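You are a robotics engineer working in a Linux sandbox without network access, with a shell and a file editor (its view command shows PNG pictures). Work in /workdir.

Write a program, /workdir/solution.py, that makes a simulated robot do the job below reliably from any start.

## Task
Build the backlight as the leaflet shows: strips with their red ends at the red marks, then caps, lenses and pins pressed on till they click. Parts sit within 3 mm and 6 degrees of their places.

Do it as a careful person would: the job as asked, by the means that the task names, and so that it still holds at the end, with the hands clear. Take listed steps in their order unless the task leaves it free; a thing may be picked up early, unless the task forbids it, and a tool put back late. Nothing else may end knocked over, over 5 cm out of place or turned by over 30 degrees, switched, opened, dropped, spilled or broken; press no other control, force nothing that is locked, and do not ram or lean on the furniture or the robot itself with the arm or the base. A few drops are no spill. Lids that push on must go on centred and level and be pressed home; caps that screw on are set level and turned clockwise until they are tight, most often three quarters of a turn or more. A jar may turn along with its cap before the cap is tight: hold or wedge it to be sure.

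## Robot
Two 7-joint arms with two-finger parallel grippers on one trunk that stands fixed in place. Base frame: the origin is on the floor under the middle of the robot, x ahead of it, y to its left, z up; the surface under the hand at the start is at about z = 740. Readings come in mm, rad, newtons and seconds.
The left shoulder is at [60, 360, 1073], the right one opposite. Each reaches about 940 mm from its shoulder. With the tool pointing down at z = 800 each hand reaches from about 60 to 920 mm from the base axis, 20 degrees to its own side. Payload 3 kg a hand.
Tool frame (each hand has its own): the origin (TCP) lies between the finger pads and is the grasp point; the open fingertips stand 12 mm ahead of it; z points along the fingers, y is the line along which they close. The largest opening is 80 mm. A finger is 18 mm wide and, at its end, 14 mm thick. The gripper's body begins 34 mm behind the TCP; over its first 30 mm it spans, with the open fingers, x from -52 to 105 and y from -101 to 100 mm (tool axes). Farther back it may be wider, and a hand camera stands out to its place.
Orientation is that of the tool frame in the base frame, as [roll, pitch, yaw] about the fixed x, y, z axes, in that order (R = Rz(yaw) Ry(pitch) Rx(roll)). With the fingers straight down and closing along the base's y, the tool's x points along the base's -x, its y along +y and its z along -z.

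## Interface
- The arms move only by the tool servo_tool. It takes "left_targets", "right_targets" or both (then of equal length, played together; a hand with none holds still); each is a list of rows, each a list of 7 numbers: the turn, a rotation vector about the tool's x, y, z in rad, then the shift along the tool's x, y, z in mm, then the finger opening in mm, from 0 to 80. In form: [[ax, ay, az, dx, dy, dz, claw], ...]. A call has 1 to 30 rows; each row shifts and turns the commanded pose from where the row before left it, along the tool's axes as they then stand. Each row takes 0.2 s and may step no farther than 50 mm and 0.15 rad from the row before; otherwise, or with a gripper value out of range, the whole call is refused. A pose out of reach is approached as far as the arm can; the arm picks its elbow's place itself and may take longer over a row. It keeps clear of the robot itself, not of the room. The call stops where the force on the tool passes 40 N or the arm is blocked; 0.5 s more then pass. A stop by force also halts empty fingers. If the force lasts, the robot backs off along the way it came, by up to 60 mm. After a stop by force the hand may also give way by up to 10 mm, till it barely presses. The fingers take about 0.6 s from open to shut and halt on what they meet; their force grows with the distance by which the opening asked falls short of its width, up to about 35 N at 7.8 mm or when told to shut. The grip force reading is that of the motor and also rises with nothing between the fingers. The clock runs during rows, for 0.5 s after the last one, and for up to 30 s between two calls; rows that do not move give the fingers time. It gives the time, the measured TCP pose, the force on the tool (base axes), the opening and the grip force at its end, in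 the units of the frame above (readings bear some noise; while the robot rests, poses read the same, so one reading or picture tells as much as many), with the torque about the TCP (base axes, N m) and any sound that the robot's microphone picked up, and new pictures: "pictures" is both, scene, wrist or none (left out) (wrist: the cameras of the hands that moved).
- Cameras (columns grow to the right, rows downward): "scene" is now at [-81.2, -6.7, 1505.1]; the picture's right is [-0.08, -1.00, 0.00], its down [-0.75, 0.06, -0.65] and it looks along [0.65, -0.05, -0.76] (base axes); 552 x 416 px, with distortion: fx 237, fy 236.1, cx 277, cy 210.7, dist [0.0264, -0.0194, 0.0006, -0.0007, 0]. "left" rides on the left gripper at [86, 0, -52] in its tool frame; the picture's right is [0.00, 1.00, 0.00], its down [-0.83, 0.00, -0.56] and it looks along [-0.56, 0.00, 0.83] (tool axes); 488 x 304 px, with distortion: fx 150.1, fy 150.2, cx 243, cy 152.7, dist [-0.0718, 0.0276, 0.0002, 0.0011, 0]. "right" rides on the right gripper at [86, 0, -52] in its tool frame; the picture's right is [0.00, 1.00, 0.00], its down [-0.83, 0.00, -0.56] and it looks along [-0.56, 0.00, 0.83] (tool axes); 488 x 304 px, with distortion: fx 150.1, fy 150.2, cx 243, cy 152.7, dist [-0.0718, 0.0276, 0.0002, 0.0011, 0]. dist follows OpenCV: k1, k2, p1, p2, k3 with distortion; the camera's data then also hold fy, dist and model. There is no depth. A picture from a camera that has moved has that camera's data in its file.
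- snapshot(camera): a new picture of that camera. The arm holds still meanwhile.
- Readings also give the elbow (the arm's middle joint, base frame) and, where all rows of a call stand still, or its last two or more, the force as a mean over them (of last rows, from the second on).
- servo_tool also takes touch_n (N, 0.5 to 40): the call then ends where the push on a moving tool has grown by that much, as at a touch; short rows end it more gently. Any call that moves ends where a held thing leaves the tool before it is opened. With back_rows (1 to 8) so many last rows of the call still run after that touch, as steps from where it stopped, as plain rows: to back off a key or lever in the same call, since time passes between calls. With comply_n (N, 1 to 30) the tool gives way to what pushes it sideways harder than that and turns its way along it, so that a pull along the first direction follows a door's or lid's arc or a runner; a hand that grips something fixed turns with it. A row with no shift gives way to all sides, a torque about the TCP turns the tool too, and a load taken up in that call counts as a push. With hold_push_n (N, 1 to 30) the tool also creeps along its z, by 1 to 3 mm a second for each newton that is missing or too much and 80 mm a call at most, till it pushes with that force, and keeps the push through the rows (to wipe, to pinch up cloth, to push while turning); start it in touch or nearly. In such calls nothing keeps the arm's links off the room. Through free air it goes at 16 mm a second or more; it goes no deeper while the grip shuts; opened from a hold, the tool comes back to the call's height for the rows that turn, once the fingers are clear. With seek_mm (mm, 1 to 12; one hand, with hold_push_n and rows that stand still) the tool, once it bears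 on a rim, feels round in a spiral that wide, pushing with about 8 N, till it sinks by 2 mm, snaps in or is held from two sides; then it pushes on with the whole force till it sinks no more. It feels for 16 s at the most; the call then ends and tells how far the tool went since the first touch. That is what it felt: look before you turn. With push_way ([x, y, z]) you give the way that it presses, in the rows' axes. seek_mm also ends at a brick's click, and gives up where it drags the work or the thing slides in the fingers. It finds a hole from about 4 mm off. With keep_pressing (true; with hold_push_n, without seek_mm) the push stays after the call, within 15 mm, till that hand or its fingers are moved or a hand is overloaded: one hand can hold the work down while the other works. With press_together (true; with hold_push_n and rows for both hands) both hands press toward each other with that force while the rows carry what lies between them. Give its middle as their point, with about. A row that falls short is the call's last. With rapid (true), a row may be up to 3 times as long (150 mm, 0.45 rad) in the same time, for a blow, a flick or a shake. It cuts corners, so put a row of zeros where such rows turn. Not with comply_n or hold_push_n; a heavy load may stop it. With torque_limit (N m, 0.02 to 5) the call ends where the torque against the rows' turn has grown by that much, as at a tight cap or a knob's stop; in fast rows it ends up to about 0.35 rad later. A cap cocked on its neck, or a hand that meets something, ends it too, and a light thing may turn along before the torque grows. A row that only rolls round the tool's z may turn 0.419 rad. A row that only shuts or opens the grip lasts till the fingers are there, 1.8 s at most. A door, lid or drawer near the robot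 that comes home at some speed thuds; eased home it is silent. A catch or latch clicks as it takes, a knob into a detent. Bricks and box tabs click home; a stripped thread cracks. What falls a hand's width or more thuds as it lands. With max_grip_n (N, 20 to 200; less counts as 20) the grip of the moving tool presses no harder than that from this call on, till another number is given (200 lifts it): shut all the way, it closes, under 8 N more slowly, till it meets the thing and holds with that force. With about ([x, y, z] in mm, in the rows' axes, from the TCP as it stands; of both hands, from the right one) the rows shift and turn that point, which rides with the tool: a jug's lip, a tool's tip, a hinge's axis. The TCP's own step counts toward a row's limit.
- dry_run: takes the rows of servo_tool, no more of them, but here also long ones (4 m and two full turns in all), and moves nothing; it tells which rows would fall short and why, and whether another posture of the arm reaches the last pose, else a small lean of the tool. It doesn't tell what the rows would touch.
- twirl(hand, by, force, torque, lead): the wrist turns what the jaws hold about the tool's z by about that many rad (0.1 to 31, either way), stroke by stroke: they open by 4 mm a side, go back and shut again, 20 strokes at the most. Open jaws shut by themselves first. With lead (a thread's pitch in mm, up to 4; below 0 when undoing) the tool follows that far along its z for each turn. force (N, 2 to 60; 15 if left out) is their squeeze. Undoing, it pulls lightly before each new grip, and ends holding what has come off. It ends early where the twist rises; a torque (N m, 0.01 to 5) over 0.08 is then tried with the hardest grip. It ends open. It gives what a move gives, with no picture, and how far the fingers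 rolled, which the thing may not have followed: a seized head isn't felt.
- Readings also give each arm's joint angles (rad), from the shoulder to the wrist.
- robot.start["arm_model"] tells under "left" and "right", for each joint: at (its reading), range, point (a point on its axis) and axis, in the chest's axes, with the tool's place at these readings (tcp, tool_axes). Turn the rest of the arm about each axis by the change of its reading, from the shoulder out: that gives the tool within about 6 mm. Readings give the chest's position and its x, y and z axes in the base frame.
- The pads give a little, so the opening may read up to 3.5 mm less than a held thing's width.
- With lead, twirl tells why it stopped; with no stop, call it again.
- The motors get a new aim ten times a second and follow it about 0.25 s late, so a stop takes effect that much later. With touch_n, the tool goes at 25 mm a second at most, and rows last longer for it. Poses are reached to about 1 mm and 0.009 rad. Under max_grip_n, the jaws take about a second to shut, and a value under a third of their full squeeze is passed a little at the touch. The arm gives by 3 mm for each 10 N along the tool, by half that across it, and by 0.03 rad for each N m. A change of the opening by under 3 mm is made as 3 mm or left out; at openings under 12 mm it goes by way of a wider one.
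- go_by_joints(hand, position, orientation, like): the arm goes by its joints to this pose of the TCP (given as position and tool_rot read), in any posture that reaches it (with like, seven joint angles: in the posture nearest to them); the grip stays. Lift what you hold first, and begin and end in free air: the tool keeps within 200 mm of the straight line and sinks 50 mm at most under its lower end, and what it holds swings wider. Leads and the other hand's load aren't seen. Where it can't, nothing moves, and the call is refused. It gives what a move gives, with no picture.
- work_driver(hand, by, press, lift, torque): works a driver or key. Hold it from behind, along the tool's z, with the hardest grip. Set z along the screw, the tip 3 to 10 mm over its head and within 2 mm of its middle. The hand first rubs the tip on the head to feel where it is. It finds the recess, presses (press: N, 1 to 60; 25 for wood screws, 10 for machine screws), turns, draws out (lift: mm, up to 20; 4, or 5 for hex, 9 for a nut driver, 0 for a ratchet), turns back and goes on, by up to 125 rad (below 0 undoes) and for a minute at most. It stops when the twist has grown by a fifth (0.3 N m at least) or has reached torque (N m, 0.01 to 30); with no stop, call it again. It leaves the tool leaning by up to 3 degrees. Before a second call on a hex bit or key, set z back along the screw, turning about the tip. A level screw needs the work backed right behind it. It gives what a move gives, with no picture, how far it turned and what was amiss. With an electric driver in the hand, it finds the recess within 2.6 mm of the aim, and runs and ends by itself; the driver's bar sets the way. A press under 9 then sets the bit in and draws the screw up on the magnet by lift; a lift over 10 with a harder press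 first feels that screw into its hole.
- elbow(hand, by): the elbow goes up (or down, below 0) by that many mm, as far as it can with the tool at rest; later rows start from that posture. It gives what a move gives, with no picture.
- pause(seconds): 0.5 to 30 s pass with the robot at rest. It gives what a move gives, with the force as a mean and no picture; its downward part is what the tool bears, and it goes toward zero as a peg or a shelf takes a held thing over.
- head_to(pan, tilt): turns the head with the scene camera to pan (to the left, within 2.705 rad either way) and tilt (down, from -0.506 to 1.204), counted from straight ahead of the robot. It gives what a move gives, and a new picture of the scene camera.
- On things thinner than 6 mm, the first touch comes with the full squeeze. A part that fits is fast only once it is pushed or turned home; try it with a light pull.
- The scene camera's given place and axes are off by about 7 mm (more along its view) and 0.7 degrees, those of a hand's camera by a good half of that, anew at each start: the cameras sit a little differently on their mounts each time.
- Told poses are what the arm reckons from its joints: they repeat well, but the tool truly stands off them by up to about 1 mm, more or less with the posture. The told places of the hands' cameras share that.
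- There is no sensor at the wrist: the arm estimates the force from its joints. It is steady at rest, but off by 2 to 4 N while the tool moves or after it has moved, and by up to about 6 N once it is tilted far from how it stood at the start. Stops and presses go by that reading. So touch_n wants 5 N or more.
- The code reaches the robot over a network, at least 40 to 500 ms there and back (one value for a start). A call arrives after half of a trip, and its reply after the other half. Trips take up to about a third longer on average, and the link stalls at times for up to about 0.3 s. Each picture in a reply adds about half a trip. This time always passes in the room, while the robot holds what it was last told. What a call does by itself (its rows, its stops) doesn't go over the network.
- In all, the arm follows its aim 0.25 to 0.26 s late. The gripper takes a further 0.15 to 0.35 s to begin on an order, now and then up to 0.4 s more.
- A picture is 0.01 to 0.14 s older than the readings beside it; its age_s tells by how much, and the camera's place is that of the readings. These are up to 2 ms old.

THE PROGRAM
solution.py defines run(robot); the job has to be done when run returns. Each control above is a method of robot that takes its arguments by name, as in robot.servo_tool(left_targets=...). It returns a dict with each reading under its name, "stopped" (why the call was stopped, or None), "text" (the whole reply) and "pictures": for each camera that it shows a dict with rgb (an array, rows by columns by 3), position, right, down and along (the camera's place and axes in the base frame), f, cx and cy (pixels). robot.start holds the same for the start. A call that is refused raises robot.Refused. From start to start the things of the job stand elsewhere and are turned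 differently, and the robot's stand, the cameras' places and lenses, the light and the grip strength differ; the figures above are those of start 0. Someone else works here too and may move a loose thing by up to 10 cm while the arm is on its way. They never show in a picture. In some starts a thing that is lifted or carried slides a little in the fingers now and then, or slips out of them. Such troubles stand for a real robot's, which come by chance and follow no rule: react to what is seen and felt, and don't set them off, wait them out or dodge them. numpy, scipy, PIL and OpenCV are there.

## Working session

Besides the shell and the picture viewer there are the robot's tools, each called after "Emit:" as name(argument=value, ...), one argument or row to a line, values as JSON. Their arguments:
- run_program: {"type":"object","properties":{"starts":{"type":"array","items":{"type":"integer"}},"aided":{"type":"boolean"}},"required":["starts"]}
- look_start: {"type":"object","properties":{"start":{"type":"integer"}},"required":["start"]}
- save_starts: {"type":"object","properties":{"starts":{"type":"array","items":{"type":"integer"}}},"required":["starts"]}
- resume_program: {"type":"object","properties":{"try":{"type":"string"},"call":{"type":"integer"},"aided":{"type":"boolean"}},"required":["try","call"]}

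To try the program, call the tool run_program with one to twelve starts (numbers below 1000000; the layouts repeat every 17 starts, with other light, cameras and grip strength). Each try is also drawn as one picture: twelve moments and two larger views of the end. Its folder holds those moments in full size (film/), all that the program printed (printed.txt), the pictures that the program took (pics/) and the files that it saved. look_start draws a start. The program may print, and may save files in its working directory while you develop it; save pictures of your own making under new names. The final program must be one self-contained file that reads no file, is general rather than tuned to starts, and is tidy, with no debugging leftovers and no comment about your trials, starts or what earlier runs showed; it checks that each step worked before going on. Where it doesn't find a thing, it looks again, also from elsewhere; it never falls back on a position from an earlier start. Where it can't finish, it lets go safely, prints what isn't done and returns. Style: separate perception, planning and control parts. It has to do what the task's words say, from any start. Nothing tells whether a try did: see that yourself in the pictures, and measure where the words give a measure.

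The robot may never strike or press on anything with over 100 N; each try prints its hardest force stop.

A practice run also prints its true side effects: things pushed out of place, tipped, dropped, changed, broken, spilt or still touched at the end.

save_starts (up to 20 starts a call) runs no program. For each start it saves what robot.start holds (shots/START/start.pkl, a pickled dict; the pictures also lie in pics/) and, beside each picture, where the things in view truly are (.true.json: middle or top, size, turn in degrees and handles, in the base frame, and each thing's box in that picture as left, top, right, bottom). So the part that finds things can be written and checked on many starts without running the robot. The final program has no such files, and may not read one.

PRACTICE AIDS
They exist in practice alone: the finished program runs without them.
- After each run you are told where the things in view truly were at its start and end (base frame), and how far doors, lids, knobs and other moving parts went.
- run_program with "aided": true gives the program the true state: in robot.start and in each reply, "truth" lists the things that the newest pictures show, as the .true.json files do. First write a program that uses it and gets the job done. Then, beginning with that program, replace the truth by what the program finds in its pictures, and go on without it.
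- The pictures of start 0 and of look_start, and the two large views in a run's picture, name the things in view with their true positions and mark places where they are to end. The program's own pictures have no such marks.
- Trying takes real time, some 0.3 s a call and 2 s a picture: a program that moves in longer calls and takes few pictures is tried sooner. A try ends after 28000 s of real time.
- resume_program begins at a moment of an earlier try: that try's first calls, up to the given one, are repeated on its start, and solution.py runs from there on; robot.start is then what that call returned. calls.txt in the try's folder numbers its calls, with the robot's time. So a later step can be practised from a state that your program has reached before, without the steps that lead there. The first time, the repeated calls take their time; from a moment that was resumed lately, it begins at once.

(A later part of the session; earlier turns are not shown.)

```bash
cd /workdir && cat src/b4_scene.py
```

```text
# =============================================================================
# Perception: what is known to be where
# =============================================================================

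class Relief:
    """The height of some things on the table, on a grid of 1 mm."""

    CORNER, SIZE = vec(100, -900), (1100, 1800)

    def __init__(self, table, pieces):
        """Each convex piece counts as high as its highest point."""
        self.table = table
        self.heights = np.full(self.SIZE[::-1], table, np.float32)
        self.widened = {}
        for points in sorted(pieces, key=lambda piece: piece[:, 2].max()):
            hull = cv2.convexHull(np.round(points[:, :2] - self.CORNER).astype(np.int32))
            cv2.fillConvexPoly(self.heights, hull, max(table, float(points[:, 2].max())))

    def under(self, points, room=0):
        """The greatest height within room of each point."""
        if room not in self.widened:
            disc = cv2.getStructuringElement(cv2.MORPH_ELLIPSE if room < 8 else cv2.MORPH_RECT, (2 * room + 1,) * 2)
            self.widened[room] = cv2.dilate(self.heights, disc)
        cells = np.clip(np.round(points[..., :2] - self.CORNER), 0, vec(*self.SIZE) - 1).astype(int)
        return self.widened[room][cells[..., 1], cells[..., 0]]

    def clears(self, points, room, headroom):
        return bool((points[:, 2] - self.under(points, room)).min() >= headroom)


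@dataclass(eq=False)
class Seat:
    """A place in the chassis for a strip (kind None) or a part: where its origin belongs."""
    kind: Kind
    point: np.ndarray
    filled: bool = False

    def __str__(self):
        return f"{self.kind.name if self.kind else 'strip'} at ({self.point[0]:.0f}, {self.point[1]:.0f})"


class Scene:
    """The things on the table as last seen, and which seats are filled."""

    def __init__(self):
        self.table = NOMINAL_TABLE
        self.furniture, self.strips, self.parts = {}, [], []
        self.bare_table = self.table_edge = self.half_turned = None
        self.seats = (
            [Seat(None, vec(0, y, LAID_STRIP_HEIGHT)) for y in RIB_ROWS]
            + [Seat(kind, vec(x, y, LAID_STRIP_HEIGHT + kind.half_height))
               for kind, xs in ((CAP, STRIP_HOLES), (LENS, DIODES)) for y in RIB_ROWS for x in xs]
            + [Seat(PIN, vec(x, y, SOCKET_HEIGHT + PIN.half_height)) for x, y in SOCKETS])

    @property
    def chassis(self):
        return self.furniture["chassis"]

    def open_seats(self, kind):
        return [seat for seat in self.seats if seat.kind is kind and not seat.filled]

    def loose(self, kind):
        return self.strips if kind is None else [part for part in self.parts if part.kind is kind]

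    def holes(self):
        """Where a pin can stand on its drum."""
        sockets = [self.chassis(seat.point) for seat in self.seats if seat.kind is PIN]
        return sockets + list(self.furniture["holder"](HOLDER_HOLES) if "holder" in self.furniture else [])

    def free_holes(self):
        return [hole for hole in self.holes() if not self.over_chassis(hole) and self.is_free(hole, PIN)]

    def is_free(self, point, kind, but=None):
        """Whether no loose part leaves too little room for one of that kind at a point."""
        return all(apart(point, part.centre) > part.kind.radius + kind.radius + 2.5
                   for part in self.parts if part is not but)

    def seat_under(self, part):
        """The open seat on which a part stands, or None."""
        return next((seat for seat in self.open_seats(part.kind)
                     if part.upright and apart(self.chassis(seat.point), part.centre) < 2.5), None)

    def forget(self, thing):
        self.strips = [strip for strip in self.strips if strip is not thing]
        self.parts = [part for part in self.parts if part is not thing]

    def pieces(self, without=None, parts=True):
        things = [(frame, PIECES[name]) for name, frame in self.furniture.items()]
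        things += [(self.chassis @ Frame(seat.point), seat.kind.pieces if seat.kind else STRIP_PIECES)
                   for seat in self.seats if seat.filled]
        things += [(strip, STRIP_PIECES) for strip in self.strips if strip is not without]
        things += [(part.frame, part.kind.pieces) for part in self.parts if parts and part is not without]
        return [frame(piece) for frame, pieces in things for piece in pieces]

    def ground(self):
        """What parts may rest on."""
        return Relief(self.table, self.pieces(parts=False))

    def survey(self, views):
        """Takes stock of everything from views that cover the table."""
        self.furniture.update(find_furniture(views, self.table))
        if "chassis" not in self.furniture:
            return
        self.strips = self.loose_strips(find_strips(views, self.table)) if self.open_seats(None) else []
        overview = Overview(views, self.table)
        green = cv2.medianBlur((overview.votes(is_table) > 0).astype(np.uint8), 7)
        inland = cv2.erode(green, np.ones((21, 21), np.uint8), borderValue=0) > 0
        self.bare_table = overview.points[::10, ::10][inland[::10, ::10]]
        self.table_edge = cv2.convexHull(overview.points[inland][:, :2].astype(np.float32))
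        unseen = [part for part in self.parts if not any(view.shows(part) for view in views)]
        self.parts = self.find_parts(views)
        self.parts += [part for part in unseen if all(apart(part.centre, other.centre) > 15 for other in self.parts)]

    def loose_strips(self, strips):
        """Leaves out the strips that have been laid."""
        for seat in self.seats:
            if seat.kind is None and seat.filled and strips:
                nearest = min(strips, key=lambda strip: self.strip_error(strip, seat))
                strips = [strip for strip in strips if strip is not nearest or self.strip_error(strip, seat) > 14]
        return strips

    def strip_error(self, strip, seat):
        """How far a strip's holes are from the feet of a seat's studs."""
        holes = np.array([(x, 0, 0) for x in STRIP_HOLES])
        return abs(strip(holes) - self.chassis(seat.point + holes)).max()

    def buried(self, strip):
        """Whether some other loose strip lies over a strip's place."""
        others = [other(piece) for other in self.strips if other is not strip for piece in STRIP_PIECES]
        face = strip(grid(np.arange(-STRIP_HALF[0], STRIP_HALF[0], 3), (-STRIP_HALF[1], 0, STRIP_HALF[1])))
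        return bool((Relief(self.table, others).under(face) > face[..., 2] + 0.5).any())

    def over_chassis(self, points, margin=0.0):
        return (abs(self.chassis.inverse()(points)[..., :2]) < vec(*CHASSIS_HALF) + margin).all(-1)

    def inland(self, point):
        """How far a point lies from the table's edge."""
        return cv2.pointPolygonTest(self.table_edge, point[:2].tolist(), True) + 40

    def spots(self, view, ground):
        """Guesses at the blue and the pale parts in one view."""
        leaflet = [self.furniture["leaflet"](piece * (1, 1.1, 1)) for piece in PIECES["leaflet"]
                   if "leaflet" in self.furniture]
        pale = [self.chassis(slab(CHASSIS_HALF, WALL_HEIGHT))] + [
            strip(slab(vec(*STRIP_HALF) + 3, PLUG_HEIGHT)) for strip in self.strips]
        rays = view.rays
        heights = self.table + vec(0.5, 5, 10, 15, 19, 25, 60, 120, 190, 250)
        samples = np.array([view.at_height(rays, height) for height in heights if height < view.camera.origin[2]])
        free = view.sees(samples[0], border=1)
        for kind, test, screens in ((CAP, is_blue, leaflet), (LENS, is_pale, leaflet + pale)):
            screened = (Relief(self.table, screens).under(samples, 2) > samples[..., 2]).any(0)
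            for ray, pixels in view.blobs(test, rays, free & ~screened):
                path = view.at_height(ray, self.table + np.arange(40.0, 3, -1)[:, None])
                centre = path[np.argmax(path[:, 2] <= ground.under(path) + 5.5)]
                area = pixels * (np.linalg.norm(centre - view.camera.origin) / view.focal[0]) ** 2
                if pixels > 3 and 35 < area < 1500 and self.inland(centre) > 5:
                    yield Part(kind, centre)

    def strays(self, view):
        """Guesses at pale parts that have fallen into the chassis, as far as a view looks down into it."""
        eye = view.camera.origin
        if not self.open_seats(CAP) and self.over_chassis(eye, eye[2] - self.table):
            for spot in self.backdrop(view).spots():
                if self.over_chassis(spot, -6) and unit(eye - spot)[2] > 0.72:
                    yield Part(LENS, spot)

    def review(self, view, centre, radius):
        """Brings the loose parts round a point up to date."""
        def covered(part):
            return apart(part.centre, centre) < radius and view.shows(part)

        found = self.find_parts([view], covered)
        self.parts = found + [part for part in self.parts if not covered(part)
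                              and not any(self.shows_same(view, new, part) for new in found)]

    def find_parts(self, views, wanted=lambda guess: True):
        """The loose parts that the views show, each as told by the view that shows it best."""
        ground = self.ground()
        guesses = [(view, guess) for view in views for guess in (*self.spots(view, ground), *self.strays(view))
                   if wanted(guess)]
        guesses.sort(key=lambda pair: np.sum((pair[0].camera.origin - pair[1].centre) ** 2 * (3, 3, 1)))
        known = [Part(seat.kind, self.chassis(seat.point)) for seat in self.seats if seat.kind and seat.filled]
        parts = []
        for view, guess in guesses:
            if not any(self.shows_same(view, guess, other) for other in known + parts):
                part = self.settle(self.identify([view], guess, 7), ground)
                if part.quality > 0.52 and not any(self.shows_same(view, part, other) for other in known + parts):
                    parts.append(part)
        return parts

    def identify(self, views, guess, scope):
        """What the views show within scope of a guess, as a sighting for each."""
        near = self.over_chassis(guess.centre, 20)
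        patches = [Patch(view, guess, scope, self.backdrop(view) if near else None) for view in views]
        return best_sightings(patches, guess)

    def backdrop(self, view):
        if view.backdrop is None:
            details = CHASSIS_DETAILS + [piece + seat.point for seat in self.seats if seat.filled
                                         for piece in (seat.kind.pieces if seat.kind else [PLUG_PIECE])]
            details += [DIODE_PIECE + seat.point - LENS.half_height * UP
                        for seat in self.open_seats(LENS) if not self.shows_filled(view, seat)]
            details += [block((STRIP_HOLES[1], STRIP_HALF[0] + 1), (y - STRIP_HALF[1], y + STRIP_HALF[1]),
                              LAID_STRIP_HEIGHT, FLOOR_HEIGHT) for y in RIB_ROWS if not self.open_seats(CAP)]
            view.backdrop = Backdrop(view, self.chassis_in(view) or self.chassis, details)
        return view.backdrop

    @staticmethod
    def shows_same(view, part, other):
        offset = np.cross(other.centre - part.centre, unit(part.centre - view.camera.origin))
        return (part.kind is CAP) == (other.kind is CAP) and np.linalg.norm(offset) < other.kind.radius + 6

    def settle(self, sightings, ground):
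        """The part that the sightings show, at the height that suits what it rests on."""
        part = sightings[0].part
        sights = [(sighting.eye, sighting.part.centre) for sighting in sightings]
        centre = triangulate(sights, part.centre[2], 5.0)
        supports = np.unique(ground.under(centre + np.vstack([ring(3, 0, 8), ring(0, 0, 1)])))
        on_its_peg = part.kind is PIN and part.upright and all(apart(hole, centre) > 7 for hole in self.holes())
        height = min(supports + (-PEG_TIP[2] if on_its_peg else part.clearance), key=lambda z: abs(z - centre[2]))
        crossing = min(a.ray @ b.ray for a in sightings for b in sightings) < np.cos(20 * DEG)
        doubt = 5.0 if crossing and abs(height - centre[2]) > 3 else 0.6
        quality = np.mean([sighting.part.quality for sighting in sightings])
        return self.as_remembered(replace(part, centre=triangulate(sights, height, doubt), quality=quality))

    def as_remembered(self, part):
        """A part on its side looks much alike from both ends, so one that was just stood there keeps its facing."""
        known = self.half_turned
        if (known and known.kind is part.kind and apart(known.centre, part.centre) < 20
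                and known.frame.axis @ part.frame.axis < -0.8):
            return replace(part, yaw=part.yaw + np.pi, tilt=np.pi - part.tilt)
        return part

    def chassis_features(self, eye):
        """The outline of all that is fixed in the chassis by now."""
        laid = [seat.point for seat in self.seats if seat.kind is None and seat.filled]
        covers = [seat for seat in self.seats if seat.kind and seat.filled]
        bare_rows = [y for y in RIB_ROWS if all(point[1] != y for point in laid)]
        strip, rim = strip_outline(), rim_outline(eye)
        steep = unit(eye - rim.points)[:, 2] > 0.5
        outline = Outline.join([chassis_outline(eye, bare_rows), rim.where(steep)]
                               + [over_the_wall(replace(strip, points=strip.points + point), eye) for point in laid])
        for seat in covers:
            outline = outline.where(np.linalg.norm((outline.points - seat.point)[:, :2], axis=1) > 7)
        drums = [Outline.silhouette([seat.kind.drum + seat.point], eye, BLUE if seat.kind is CAP else ANY, spacing=2.5)
                 for seat in covers if seat.kind is not PIN]
        return Outline.join([outline] + [over_the_wall(drum, eye) for drum in drums])

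    def agreement(self, view, chassis):
        """How well a view bears out a place of the chassis, lengthwise or crosswise, whichever is less."""
        outline = self.chassis_features(chassis.inverse()(view.camera.origin))
        visible, found, _, offsets = view.find_edges(chassis(outline.points), outline, chassis.axes, 2)
        hits, lengthwise = found & (abs(offsets) < 0.9), abs(outline.tangents[:, 0]) > 0.8
        return min(hits[some].sum() / (visible[some].sum() + 4) for some in (lengthwise, ~lengthwise))

    def chassis_in(self, view, scope=6):
        """The chassis' frame as a view shows it, or None if it is not within about scope of where it was."""
        steps = np.arange(-scope, scope + 1, 6)
        shifts = sorted(grid(steps, steps).reshape(-1, 3), key=np.linalg.norm)
        best, found = 0.42, None
        for shift in shifts:
            frame, _ = fit_level([view], self.chassis_features, self.chassis @ Frame(shift), (2, 2, 0.7, 0.01),
                                 (6, 4, 2, 2))
            agreement = self.agreement(view, frame)
            if agreement > best:
                best, found = agreement, frame
            if best > 0.55:
                break
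        return found

    def track_chassis(self, view, scope=6):
        """Follows the chassis as it creeps; returns what chassis_in does."""
        frame = self.chassis_in(view, scope)
        if frame:
            self.furniture["chassis"] = Frame.level((*frame.origin[:2], self.table), frame.yaw)
        return frame

    def shows_filled(self, view, seat):
        """Whether a seat is seen to hold its part, or None if the view can't tell."""
        if seat.kind is None:
            _, strip = fit_strip([view], self.chassis @ Frame(seat.point), (2, 2, 3, 0.02, 0.03, 0.01))
            return strip is not None and self.strip_error(strip, seat) < 3
        top = self.chassis(seat.point + seat.kind.half_height * UP)
        if not view.sees(top + ring(12, 0, 6)).all():
            return None
        if seat.kind is CAP:
            return is_blue(view.colours(top + ring(2.5, 0, 8))).mean() > 0.7
        if seat.kind is PIN:
            return is_beige(view.colours(top + ring(4.5, 0, 12))).mean() > 0.5
        return find_diode(view, self.chassis(seat.point + DIODE_IN_LENS)) is None

    @staticmethod
    def locate(view, chassis, seat):
        """Where a seat is, or None if it is covered; strips have some play, so a lens goes by its diode."""
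        diode = chassis(seat.point + DIODE_IN_LENS)
        if seat.kind is not LENS or not view.sees(diode + ring(6, 0, 8)).all():
            return chassis(seat.point)
        seen = find_diode(view, diode)
        return None if seen is None else seen - DIODE_IN_LENS
```

```bash
cd /workdir && cat src/e_job.py
```

```text
# =============================================================================
# The job
# =============================================================================

class Job:
    """Works through the leaflet's steps; after a setback it takes stock and goes on."""

    STAGES = (None, CAP, LENS, PIN)
    PATIENCE = 11
    HOVER = 22.0
    CLOSE_LOOK = 125.0

    def __init__(self, robot):
        self.scene = Scene()
        self.arms = {side: Arm(robot, side) for side in ("left", "right")}
        self.surveys = 0
        self.attempts = []

    def build(self):
        if self.persevere(self.get_ready, lambda: all(arm.optics.calibrated for arm in self.arms.values())):
            all(self.finish_stage(kind) for kind in self.STAGES)

    def persevere(self, step, done, limit=PATIENCE):
        """Repeats a step until done() holds, taking stock after each setback; returns whether it came to hold."""
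        setbacks, upset = 0, False
        for _ in range(3 * limit):
            if done() or setbacks > limit:
                break
            try:
                if upset:
                    self.take_stock()
                upset = False
                step()
            except TROUBLES as setback:
                print(f"Trying again: {setback}.")
                setbacks, upset = setbacks + 1, True
                self.get_clear()
        return done()

    def finish_stage(self, kind):
        for _ in range(3):
            while self.scene.open_seats(kind):
                count = len(self.scene.open_seats(kind))
                if not self.persevere(lambda: self.advance(kind), lambda: len(self.scene.open_seats(kind)) < count):
                    return False
            if self.confirm(kind):
                return True
        return False

    def advance(self, kind):
        """One pick, unless a hand is loaded already, and one put."""
        if not any(arm.load for arm in self.arms.values()):
            if kind:
                self.fetch_part(kind)
            else:
                self.fetch_strip()
        for arm in self.arms.values():
            if arm.load and arm.load.part:
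                (self.seat_part if arm.load.transfer.seating else self.set_down)(arm)
            elif arm.load:
                (self.lay_strip if arm.load.transfer.seating else self.rest_strip)(arm)

    # Getting about

    def plan(self, without=None):
        return Planner(self.scene, self.arms, without)

    def way(self, arm, goal):
        """A route to the goal, with the other arm out of the way."""
        for other in self.arms.values():
            if other is not arm:
                self.park(other)
        return self.route(arm, goal)

    def route(self, arm, goal):
        load = arm.load_points
        if arm.load and not arm.load.part:
            load = np.vstack([load, load + 15 * UP])
        route = goal and self.plan().route(arm.side, goal, load)
        if not route:
            raise Setback(f"the {arm.side} arm finds no way")
        return route

    def park(self, arm):
        parking = self.plan().parking(arm.side)
        if np.linalg.norm(arm.pose.position - parking.position) > 20:
            arm.travel(self.route(arm, parking))

    def look_at(self, arm, point, distance=CLOSE_LOOK, slant=0.0, yaws=Planner.YAWS):
        _, pose = self.plan().look(arm.side, point, distance, slant, yaws)
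        return arm.look(self.way(arm, pose))

    def nearest_arm(self, point):
        plan = self.plan()
        return min(self.arms.values(), key=lambda arm: plan.look(arm.side, point, self.CLOSE_LOOK)[0]
                   + apart(point, arm.reach.shoulder) / 100)

    def get_clear(self):
        """Lifts the hands out of the work."""
        for arm in self.arms.values():
            with contextlib.suppress(Setback):
                if arm.pose.position[2] < self.scene.table + 120:
                    arm.rise(45)
                    arm.move(arm.reach.within(arm.pose, 640), rest=1)

    def wind_up(self):
        """Lets go of what is still held, clears the hands and tells what isn't done."""
        for step in (self.let_go, self.park):
            for arm in self.arms.values():
                try:
                    step(arm)
                except TROUBLES as setback:
                    print(f"While clearing up: {setback}.")
                    self.get_clear()
        undone = [str(seat) for seat in self.scene.seats if not seat.filled]
        print("Not done: " + ", ".join(undone) if undone else "The backlight is built.")

    def let_go(self, arm):
        """Puts a load back where it came from."""
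        if arm.load:
            transfer = arm.load.transfer
            arm.travel(self.way(arm, transfer.pick.raised(self.HOVER)))
            arm.lower(transfer.pick, beyond=1)
            arm.release(transfer.opening)

    # Taking stock

    def overlook(self, arm):
        return [arm.look(self.way(arm, pose), claw=None if arm.load else 30)
                for pose in self.plan().stations(arm.side, self.surveys)]

    def take_stock(self):
        """Surveys the whole table, each time from other places; returns each arm's views."""
        views = {}
        for side, arm in self.arms.items():
            views[side] = self.overlook(arm)
            if not arm.optics.calibrated:
                balance_colours(views[side], self.scene.table)
        self.surveys += 1
        self.scene.survey(views["left"] + views["right"])
        if "chassis" not in self.scene.furniture:
            raise Setback("the chassis is not in sight")
        return views

    def get_ready(self):
        """Finds everything, feels for the table's height and calibrates the hand cameras on the chassis."""
        views = self.take_stock()
        self.feel_table(self.arms["right"])
        for side in ("right", "left"):
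            arm = self.arms[side]
            views[side] += [arm.look(self.way(arm, pose), claw=50) for pose in self.plan().calibration_looks(side)]
            chassis = calibrate(views[side], Frame.level((*self.scene.chassis.origin[:2], self.scene.table),
                                                         self.scene.chassis.yaw))
            if chassis is None:
                raise Setback(f"the {side} camera's views of the chassis don't agree")
        self.scene.survey(views["left"] + views["right"])

    def feel_table(self, arm):
        touch = self.plan().probe(arm.side)
        arm.travel(self.way(arm, touch and touch.raised(25)), claw=13)
        height = arm.lower(touch, beyond=15, pace=2)
        arm.rise(30)
        if abs(height) > 14:
            raise Setback("the table is not where it was expected")
        self.scene.table += height

    def track_chassis(self, view):
        """The chassis' frame, from a view that shows much of it."""
        chassis = self.scene.track_chassis(view, 18)
        if chassis is None:
            raise Setback("the chassis is not where it was")
        return chassis

    def hover(self, arm, pose):
        """Goes to a pose over the chassis; returns the view from there and the chassis' frame as this arm sees it."""
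        view = arm.look(self.way(arm, pose))
        chassis = self.scene.track_chassis(view)
        if chassis is None:
            chassis = self.track_chassis(self.look_at(arm, self.scene.chassis.origin, 200))
            view = arm.look(self.way(arm, pose))
        return view, chassis

    def confirm(self, kind):
        """Looks over the seats of one kind; those that two views show to be empty count as open again."""
        seats = [seat for seat in self.scene.seats if seat.kind is kind]
        unseen, suspects = list(seats), []

        def look():
            again = unseen[0] in suspects
            point = self.scene.chassis(unseen[0].point * (1 if again else (0.8, 0.5, 1)))
            view = self.look_at(self.nearest_arm(point), point, 160 if again else 200)
            self.track_chassis(view)
            for seat in [seat for seat in unseen if apart(self.scene.chassis(seat.point), view.camera.origin) < 170]:
                filled = self.scene.shows_filled(view, seat)
                if filled or filled is not None and seat in suspects:
                    seat.filled = bool(filled)
                    unseen.remove(seat)
                elif filled is not None:
                    suspects.append(seat)

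        self.persevere(look, lambda: not unseen, 3)
        return all(seat.filled for seat in seats)

    def draw(self, drag, name):
        """Moves a thing that the fingers can't get round."""
        if drag is None:
            raise Setback(f"a {name} can't be taken")
        arm = self.arms[drag.side]
        self.park(arm)
        arm.move(claw=drag.opening)
        arm.travel(self.way(arm, drag.start.raised(self.HOVER)))
        arm.drag(drag.start, drag.shift)

    def tried(self, point):
        return sum(apart(point, other) < 15 for other in self.attempts)

    # Strips

    def choose_strip(self):
        """The strip to take next; what lies on top or over the chassis goes first."""
        def rank(strip):
            in_the_way = self.scene.over_chassis(strip(np.vstack(STRIP_PIECES))).any()
            return (self.tried(strip.origin) + 3 * self.scene.buried(strip) - 2 * in_the_way,
                    apart(strip.origin, self.scene.chassis.origin))

        if not self.scene.strips:
            raise Setback("no loose strip is in sight")
        return min(self.scene.strips, key=rank)

    def inspect_strip(self, strip):
        """Replaces a strip in the scene by what close views from above and from both sides show."""
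        arm, plan = self.nearest_arm(strip.origin), self.plan()
        poses = [plan.look(arm.side, strip.origin, 170, slant * DEG, strip.yaw + (turn + vec(0, -20, 20)) * DEG)[1]
                 for slant, turn in ((32, 90), (0, 90), (32, -90))]
        views = [arm.look(self.way(arm, pose)) for pose in poses if pose]
        _, seen = trace_strip(views, strip, np.arange(-80, 81, 20) * DEG)
        self.scene.forget(strip)
        self.scene.strips.append(seen or strip)
        return seen or strip

    def fetch_strip(self):
        strip = self.inspect_strip(self.choose_strip())
        transfer = self.plan(strip).strip_transfer(strip, self.attempts)
        self.attempts.append(strip.origin)
        if transfer is None:
            self.draw(self.plan(strip).strip_drag(strip), "strip")
            raise Setback("the fingers had no room round a strip")
        self.attempts.append(transfer.pick.position)
        arm = self.arms[transfer.side]
        view = arm.look(self.way(arm, transfer.pick.raised(30)), claw=transfer.opening)
        _, seen = fit_strip([view], strip, (3, 3, 1, 0.02, 0.01, 0.02))
        if seen is None:
            raise Setback("a strip is not where it was")
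        transfer.pick = self.plan().laying(arm.side, transfer.hold, seen)
        arm.take(None, transfer)
        self.scene.forget(strip)
        self.attempts = [point for point in self.attempts if apart(point, strip.origin) > 15]

    def aim_strip(self, arm, view, place):
        """The pose that brings the strip in the hand, as a view shows it, to a place."""
        hold = strip_in_hand(view, arm.load.hold)
        if hold is None:
            raise Setback("the strip has shifted in the hand")
        arm.load.hold = hold
        return self.plan().laying(arm.side, hold, place)

    def rest_strip(self, arm):
        """Puts a strip down flat, to be taken afresh; one that stands on its edge is tipped onto its back."""
        _, choice = self.plan().bed(arm.load.transfer, arm.load.hold)
        if choice is None:
            self.let_go(arm)
            raise Setback("there is no place for the strip")
        place, _, put = choice
        arm.travel(self.way(arm, put.raised(self.HOVER + 10)))
        arm.lower(put, beyond=0.5)
        face = (arm.tool @ arm.load.hold).axis
        if face[2] < 0.7:
            arm.move(arm.pose.moved(-12 * heading(bearing(face))), claw=arm.opening + 14, pace=4, rest=2)
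        arm.release(40)
        self.scene.strips.append(place)

    def lay_strip(self, arm):
        transfer = arm.load.transfer
        _, choice = self.plan().bed(transfer, arm.load.hold)
        transfer.seating = False
        if choice is None:
            raise Setback("no rib can be reached with the strip")
        _, seat, put = choice
        view, chassis = self.hover(arm, put.raised(50))
        view = arm.look([self.aim_strip(arm, view, chassis @ Frame(seat.point)).raised(20)])
        chassis = self.scene.track_chassis(view) or chassis
        put = self.aim_strip(arm, view, chassis @ Frame(seat.point))
        if arm.feel_in(put, ON_STUDS) is None:
            raise Setback("the strip did not go over its studs")
        arm.ease_off()
        arm.release(transfer.width + 6)
        view = self.look_at(arm, self.scene.chassis(seat.point), 170)
        seat.filled = True
        self.track_chassis(view)
        if not self.scene.shows_filled(view, seat):
            seat.filled = False
            raise Setback("the strip does not lie flat on its rib")

    # Caps, lenses and pins

    def choose_part(self, kind):
        """The most promising part; from afar a lens and a pin may be taken for each other."""
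        def doubt(part):
            return (self.tried(part.centre) + 1.5 * (part.kind is not kind) + 0.5 * (not part.upright)
                    + self.scene.over_chassis(part.centre) + 2 * (part.quality < 0.7))

        parts = [part for part in self.scene.parts if part.kind is kind
                 or CAP not in (kind, part.kind) and not self.tried(part.centre)]
        if not parts:
            raise Setback(f"no loose {kind.name} is in sight")
        return min(parts, key=lambda part: (doubt(part), apart(part.centre, self.scene.chassis.origin)))

    def examine(self, views, part):
        """Replaces a part in the scene by what these close views show."""
        self.scene.forget(part)
        ground = self.scene.ground()
        views = [view for view in views if view.overlooks(part, ground)] or views
        sightings = self.scene.identify(views, part, 6)
        best, latest = max(sighting.part.quality for sighting in sightings), sightings[-1].part.quality
        sightings = [sighting for sighting in sightings if sighting.part.quality > max(0.35, best / 2)]
        doubtful = len(sightings) < len(views) and best < 0.8 and not self.scene.over_chassis(part.centre)
        gone = (latest < 0.1 and views[-1].sees(part.centre + ring(6, 0, 6)).all()
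                and not self.scene.over_chassis(part.centre, 30))
        if not sightings or doubtful or gone:
            raise Setback(f"a {part.kind.name} is not where it was")
        part = self.scene.settle(sightings, ground)
        self.scene.parts.append(part)
        return part

    def inspect(self, arm, part):
        """Looks closely at a part and its neighbours; returns the part, or None if it is gone, and the views."""
        views = [self.look_at(arm, part.centre)]
        if self.scene.over_chassis(part.centre, 25):
            self.scene.track_chassis(views[0])
        self.scene.review(views[0], part.centre, 50)
        near = [other for other in self.scene.parts
                if (other.kind is CAP) == (part.kind is CAP) and apart(other.centre, part.centre) < 30]
        if not near:
            return None, views
        part = min(near, key=lambda other: apart(other.centre, part.centre))
        if not (part.upright or part.inverted) or self.scene.over_chassis(part.centre):
            yaws = part.yaw + (np.pi / 2 if part.kind is PIN else 0) + vec(0, -20, 20, 180, 160, 200) * DEG
            plan = self.plan()
            pose = (plan.look(arm.side, part.centre, 110, 30 * DEG, yaws)[1]
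                    or plan.look(arm.side, part.centre, 110, 30 * DEG)[1])
            if pose:
                views.append(arm.look(self.way(arm, pose)))
                part = self.examine(views, part)
        return part, views

    def fetch_part(self, kind):
        part = self.choose_part(kind)
        self.attempts.append(part.centre)
        part, views = self.inspect(self.nearest_arm(part.centre), part)
        for _ in range(3):
            if part is None or part.kind is not kind or self.press_home(part):
                return
            transfer = self.plan(part).part_transfer(part)
            if transfer is None:
                self.draw_out(part)
                return
            arm, planned = self.arms[transfer.side], part
            if views[0].optics is not arm.optics:
                views = [self.look_at(arm, part.centre)]
            hover = arm.look(self.way(arm, transfer.pick.raised(self.HOVER)), claw=transfer.opening)
            part = self.examine(views + [hover], part)
            if (part.kind is kind and np.linalg.norm(part.centre - planned.centre) < 2
                    and part.frame.axis @ planned.frame.axis > np.cos(8 * DEG)):
                break
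            views.append(hover)
        else:
            raise Setback(f"the views of a {kind.name} don't agree")
        transfer.pick = transfer.pick.moved(part.centre - planned.centre)
        arm.take(part, transfer)
        self.scene.forget(part)
        if self.scene.over_chassis(part.centre):
            self.lift_out(arm, self.scene.chassis_in(hover))
        self.attempts = [point for point in self.attempts if apart(point, part.centre) > 15]

    def lift_out(self, arm, chassis):
        """Lifts a part out of the chassis, which is light; puts it back if the chassis comes along."""
        part, transfer = arm.load.part, arm.load.transfer
        if part.kind is PIN and not self.scene.ground().clears(part.frame([SPIKE_TIP]), 1, 0):
            arm.move(arm.pose.moved(-4 * heading(part.yaw)), pace=4)
        now = self.scene.chassis_in(arm.look([arm.pose.raised(self.HOVER)]))
        if chassis and not (now and np.linalg.norm(now.origin - chassis.origin) < 5):
            arm.lower(transfer.pick)
            arm.release(transfer.opening)
            raise Setback(f"the chassis came along with a {part.kind.name}")

    def draw_out(self, part):
        drag = self.plan(part).drag(part, self.attempts)
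        self.draw(drag, part.kind.name)
        part.centre = part.centre + 0.7 * drag.shift

    def press_home(self, part):
        """Presses a part that was left standing on its seat; returns whether it is home now."""
        seat = self.scene.seat_under(part)
        if seat is None:
            return False
        arm = self.nearest_arm(part.centre)
        put = self.plan(part).over_seat(arm.side, seat)
        _, chassis = self.hover(arm, put and put.raised(self.HOVER + 10))
        arm.clicked = False
        seat.filled = self.press_from_above(arm, part.kind, chassis(seat.point))
        if seat.filled:
            self.scene.forget(part)
        return seat.filled

    def seat_part(self, arm):
        part, grip, transfer = arm.load.part, arm.load.hold.origin, arm.load.transfer
        _, choice = self.plan().seat(arm.side, part.kind, grip, transfer.put_lean)
        if choice is None:
            transfer.seating = False
            raise Setback(f"no seat can be reached with the {part.kind.name}")
        seat, put = choice
        transfer.seating = False
        place = self.scene.locate(*self.hover(arm, put.raised(self.HOVER)), seat)
        if place is None:
            raise Setback(f"the seat of the {seat} is covered")
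        put = arm.feel_in(Pose.placing(grip, place, put.yaw, put.lean), ON_SEAT[part.kind])
        if put is None:
            raise Setback(f"the {part.kind.name} did not go onto its seat")
        arm.press(ON_SEAT[part.kind].push, put.raised(-0.8))
        arm.ease_off()
        centre = arm.tool(grip) - arm.height_over(put) * UP
        arm.release(transfer.width + 8)
        seat.filled = arm.clicked or self.press_from_above(arm, part.kind, centre)
        if not seat.filled:
            raise Setback(f"the {part.kind.name} did not click")

    def press_from_above(self, arm, kind, centre):
        """Presses a part home with the fingertips, which stay apart for a pin's spike; returns whether it is home."""
        home = self.plan().pressing(arm.side, centre + kind.half_height * UP)
        arm.travel([home.raised(self.HOVER)], claw=8.5 if kind is PIN else 0)
        arm.lower(home)
        arm.press(45, home.raised(-3))
        all_the_way = arm.force[2] > 35 and abs(arm.height_over(home)) < 0.6
        arm.ease_off()
        arm.rise(30)
        if all_the_way and not arm.clicked:
            print(f"No click was heard, but the {kind.name} sits at its full depth.")
        return arm.clicked or all_the_way

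    def set_down(self, arm):
        """Puts a part down in its new attitude, on a place that a look has shown to be free."""
        part, transfer = arm.load.part, arm.load.transfer
        _, choice = self.plan().place(arm.side, part, arm.load.hold, transfer.put_lean)
        if choice is None:
            self.let_go(arm)
            raise Setback(f"there is no place for the {part.kind.name}")
        place, put = choice
        view = self.look_at(arm, place)
        self.scene.review(view, place, 50)
        in_holder = place[2] > self.scene.table + 1
        seen = find_hole(view, place) if in_holder else place
        if seen is None or not (in_holder or is_table(view.colours(place + ring(15, 0))).mean() > 0.7):
            raise Setback(f"the place for the {part.kind.name} is not free")
        put = put.moved(seen - place)
        arm.travel(self.way(arm, put.raised(self.HOVER)))
        if not in_holder:
            arm.lower(put, beyond=0.5)
        elif arm.feel_in(put, IN_HOLDER) is None:
            self.let_go(arm)
            raise Setback("the pin did not go into the holder")
        placed = Part.at(part.kind, arm.tool @ arm.load.hold)
        placed.centre = seen + placed.clearance * UP
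        arm.release(transfer.width + 12)
        self.scene.parts.append(placed)
        self.scene.half_turned = placed if part.inverted and not placed.inverted else None


def run(robot):
    job = Job(robot)
    try:
        job.build()
    except Exception as error:
        print(f"Giving up: {error!r}.")
    job.wind_up()
```

```bash
cd /workdir && cat dev/s13.py && cat dev/s12.py
```

```text
from lib import *
R=pickle.load(open('/tmp/s12.pkl','rb'))
def mad(x): return 1.48*np.median(abs(x-np.median(x,0)),0)
def dimple(view,point):
    steps=np.arange(-7,7.1,.25); pts=point+grid(steps,steps)
    light=view.colours_at(view.project(pts)).mean(-1)
    fine,wide=cv2.GaussianBlur(light,(0,0),5),cv2.GaussianBlur(light,(0,0),11)
    score=(fine/wide)[16:-16,16:-16]; c=np.unravel_index(score.argmin(),score.shape)
    return pts[16:-16,16:-16][c],1-score[c]
rows=[]
for r in R:
    v=r['view']; v.rgb=v.rgb.astype(np.float32); top=v.tool(r['grip'])+LENS.half_height*UP
    ax=rotation(0,0,Pose.near(v.tool,0).yaw).T
    s,d=dimple(v,top)
    rim=Outline.circle((0,0,0),2.3,DARK,16)
    f,fit=fit_level([v],lambda _e:rim,Frame(s),(1,1,.01,.001),(2,2))
    v.gripper_boxes=[]
    f,fit=fit_level([v],lambda _e:rim,Frame(s),(1,1,.01,.001),(2,2))
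    r['res']=ax@(f.origin-top); r['e']=None if r['err'] is None else ax@r['err']
    rows.append((*(ax@(s-top))[:2],*r['res'][:2],d,fit.support,*(r['e'][:2] if r['e'] is not None else (np.nan,np.nan))))
A=np.array(rows); print('median',np.nanmedian(A,0)); B=A[np.isfinite(A[:,6])]; print('mad',mad(B)); print('sd',B.std(0))
print('contrast',np.percentile(A[:,4],[1,5,50]),'support',np.percentile(A[:,5],[1,5,50]))
for o in (0,2):
  for k in (0,1):
    ok=(abs(B[:,o+k]-np.median(B[:,o+k]))<2.5)&(B[:,5]>.6); p=np.polyfit(B[ok,o+k],B[ok,6+k],1)
    print(o,'xy'[k],ok.sum(),p.round(2),'corr',np.corrcoef(B[ok,o+k],B[ok,6+k])[0,1].round(2),'sd',B[ok,6+k].std().round(2),'->',(B[ok,6+k]-np.polyval(p,B[ok,o+k])).std().round(2))
runs=sorted({r['run'] for r in R})
for run in runs:
    X=np.array([x for x,r in zip(A,R) if r['run']==run])
    if np.isfinite(X[:,6]).sum()>4: print(run,len(X),'res',np.median(X[:,2:4],0),mad(X[:,2:4]),'err',np.nanmean(X[:,6:8],0),np.nanstd(X[:,6:8],0))
print('--- outliers')
for x,r in zip(A,R):
    if r['e'] is not None and (abs(x[2]-.8)>1.9 or abs(x[3]-.2)>1.7 or np.hypot(*r['e'][:2])>2.1):
        v=r['view']; print(r['run'],r['n'],'res',x[2:4],'contrast',x[4].round(2),'sup',x[5].round(2),'err',r['e'][:2],'dz',round(r['lens']['centre'][2]-v.tool(r['grip'])[2],1),'tilt',r['lens']['tilt'],'lean',round(Pose.near(v.tool,0).lean/DEG))
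ok=[i for i,r in enumerate(R) if r['e'] is not None and A[i,4]>.06 and A[i,5]>.6 and abs(A[i,2]-.8)<2.5]
X=np.array([(1,A[i,2],R[i]['chassis'].origin[2]-R[i]['table'],R[i]['grip'][2]-9.5,R[i]['grip'][0],Pose.near(R[i]['view'].tool,0).lean/DEG/10) for i in ok]); y=A[ok,6]
for cols in ((0,1),(0,1,2),(0,1,2,3),(0,1,2,3,4,5)):
    c=np.linalg.lstsq(X[:,cols],y,rcond=None)[0]; print(cols,c,(y-X[:,cols]@c).std().round(2),len(y))
"""collects the hover views of lens puts"""
from lib import *
import re,os
from multiprocessing import Pool
def one(d):
    run=os.path.basename(d); out=[]
    if not os.path.exists(d+'/log.pkl') or not os.path.exists(d+'/detail.txt') or int(run[:3])>38: return out
    D=open(d+'/detail.txt').read()
    if 'ADVANCE lens' not in D or int(re.match(r'\[(\d+)',D)[1])>30: return out
    L=rawlog(run); D=D.split('\n'); kind=None; job=None
    for j,l in enumerate(D):
        m=re.search(r'ADVANCE (\w+)',l)
        if m: kind=m[1]
        if kind!='lens' or 'grip' not in l or 'seating' not in l or j+2>=len(D) or 'chassis (' not in D[j+1] or ' lower ' not in D[j+2]: continue
        g=vec(*map(float,re.search(r'grip [\d.]+ \[(.*?)\]',l)[1].split())); n=int(re.match(r'\[(\d+)',D[j+1])[1]); nl=int(re.match(r'\[(\d+)',D[j+2])[1])
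        if not L[n][2]['pictures']: continue
        job=job or state(run,n); v=viewat(L,n,job)
        c=re.search(r'array\(\[(.*?)\]\), (-?[\d.]+)',D[j+1]); ch=Frame.level(vec(*map(float,c[1].split(','))),float(c[2])*DEG)
        centre=v.tool(g); loc=ch.inverse()(centre); sx,sy=80*round(loc[0]/80),60*round(loc[1]/60)
        di=find_diode(v,ch((sx,sy,16)))
        if di is None: continue
        T=L[n][2].get('truth') or []; tl=[t for t in T if t['name']=='diode lens' and apart(t['centre'],centre)<6]; ts=[t for t in T if t['name']=='diode strip' and apart(t['centre'],ch((0,sy,0)))<6]
        h='left' if 'left_targets' in L[nl][1] else 'right'
        land=vec(*L[nl][2][h+'_position'])-v.tool.origin
        err=(vec(*tl[0]['centre'])-vec(*ts[0]['centre'])-sx*heading(ch.yaw))-(centre-di) if tl and ts else None
        v.rgb=v.rgb.astype(np.uint8)
        out.append(dict(run=run,n=nl,view=v,grip=g,chassis=ch,diode=di,err=err,land=land,table=job.scene.table,sx=sx,lens=tl and tl[0],strip=ts and ts[0],side=h))
    return out
with Pool(4) as p: R=sum(p.map(one,sorted(glob.glob('/workdir/runs/0[23]*_start*'))),[])
pickle.dump(R,open('/tmp/s12.pkl','wb')); print(len(R))
```

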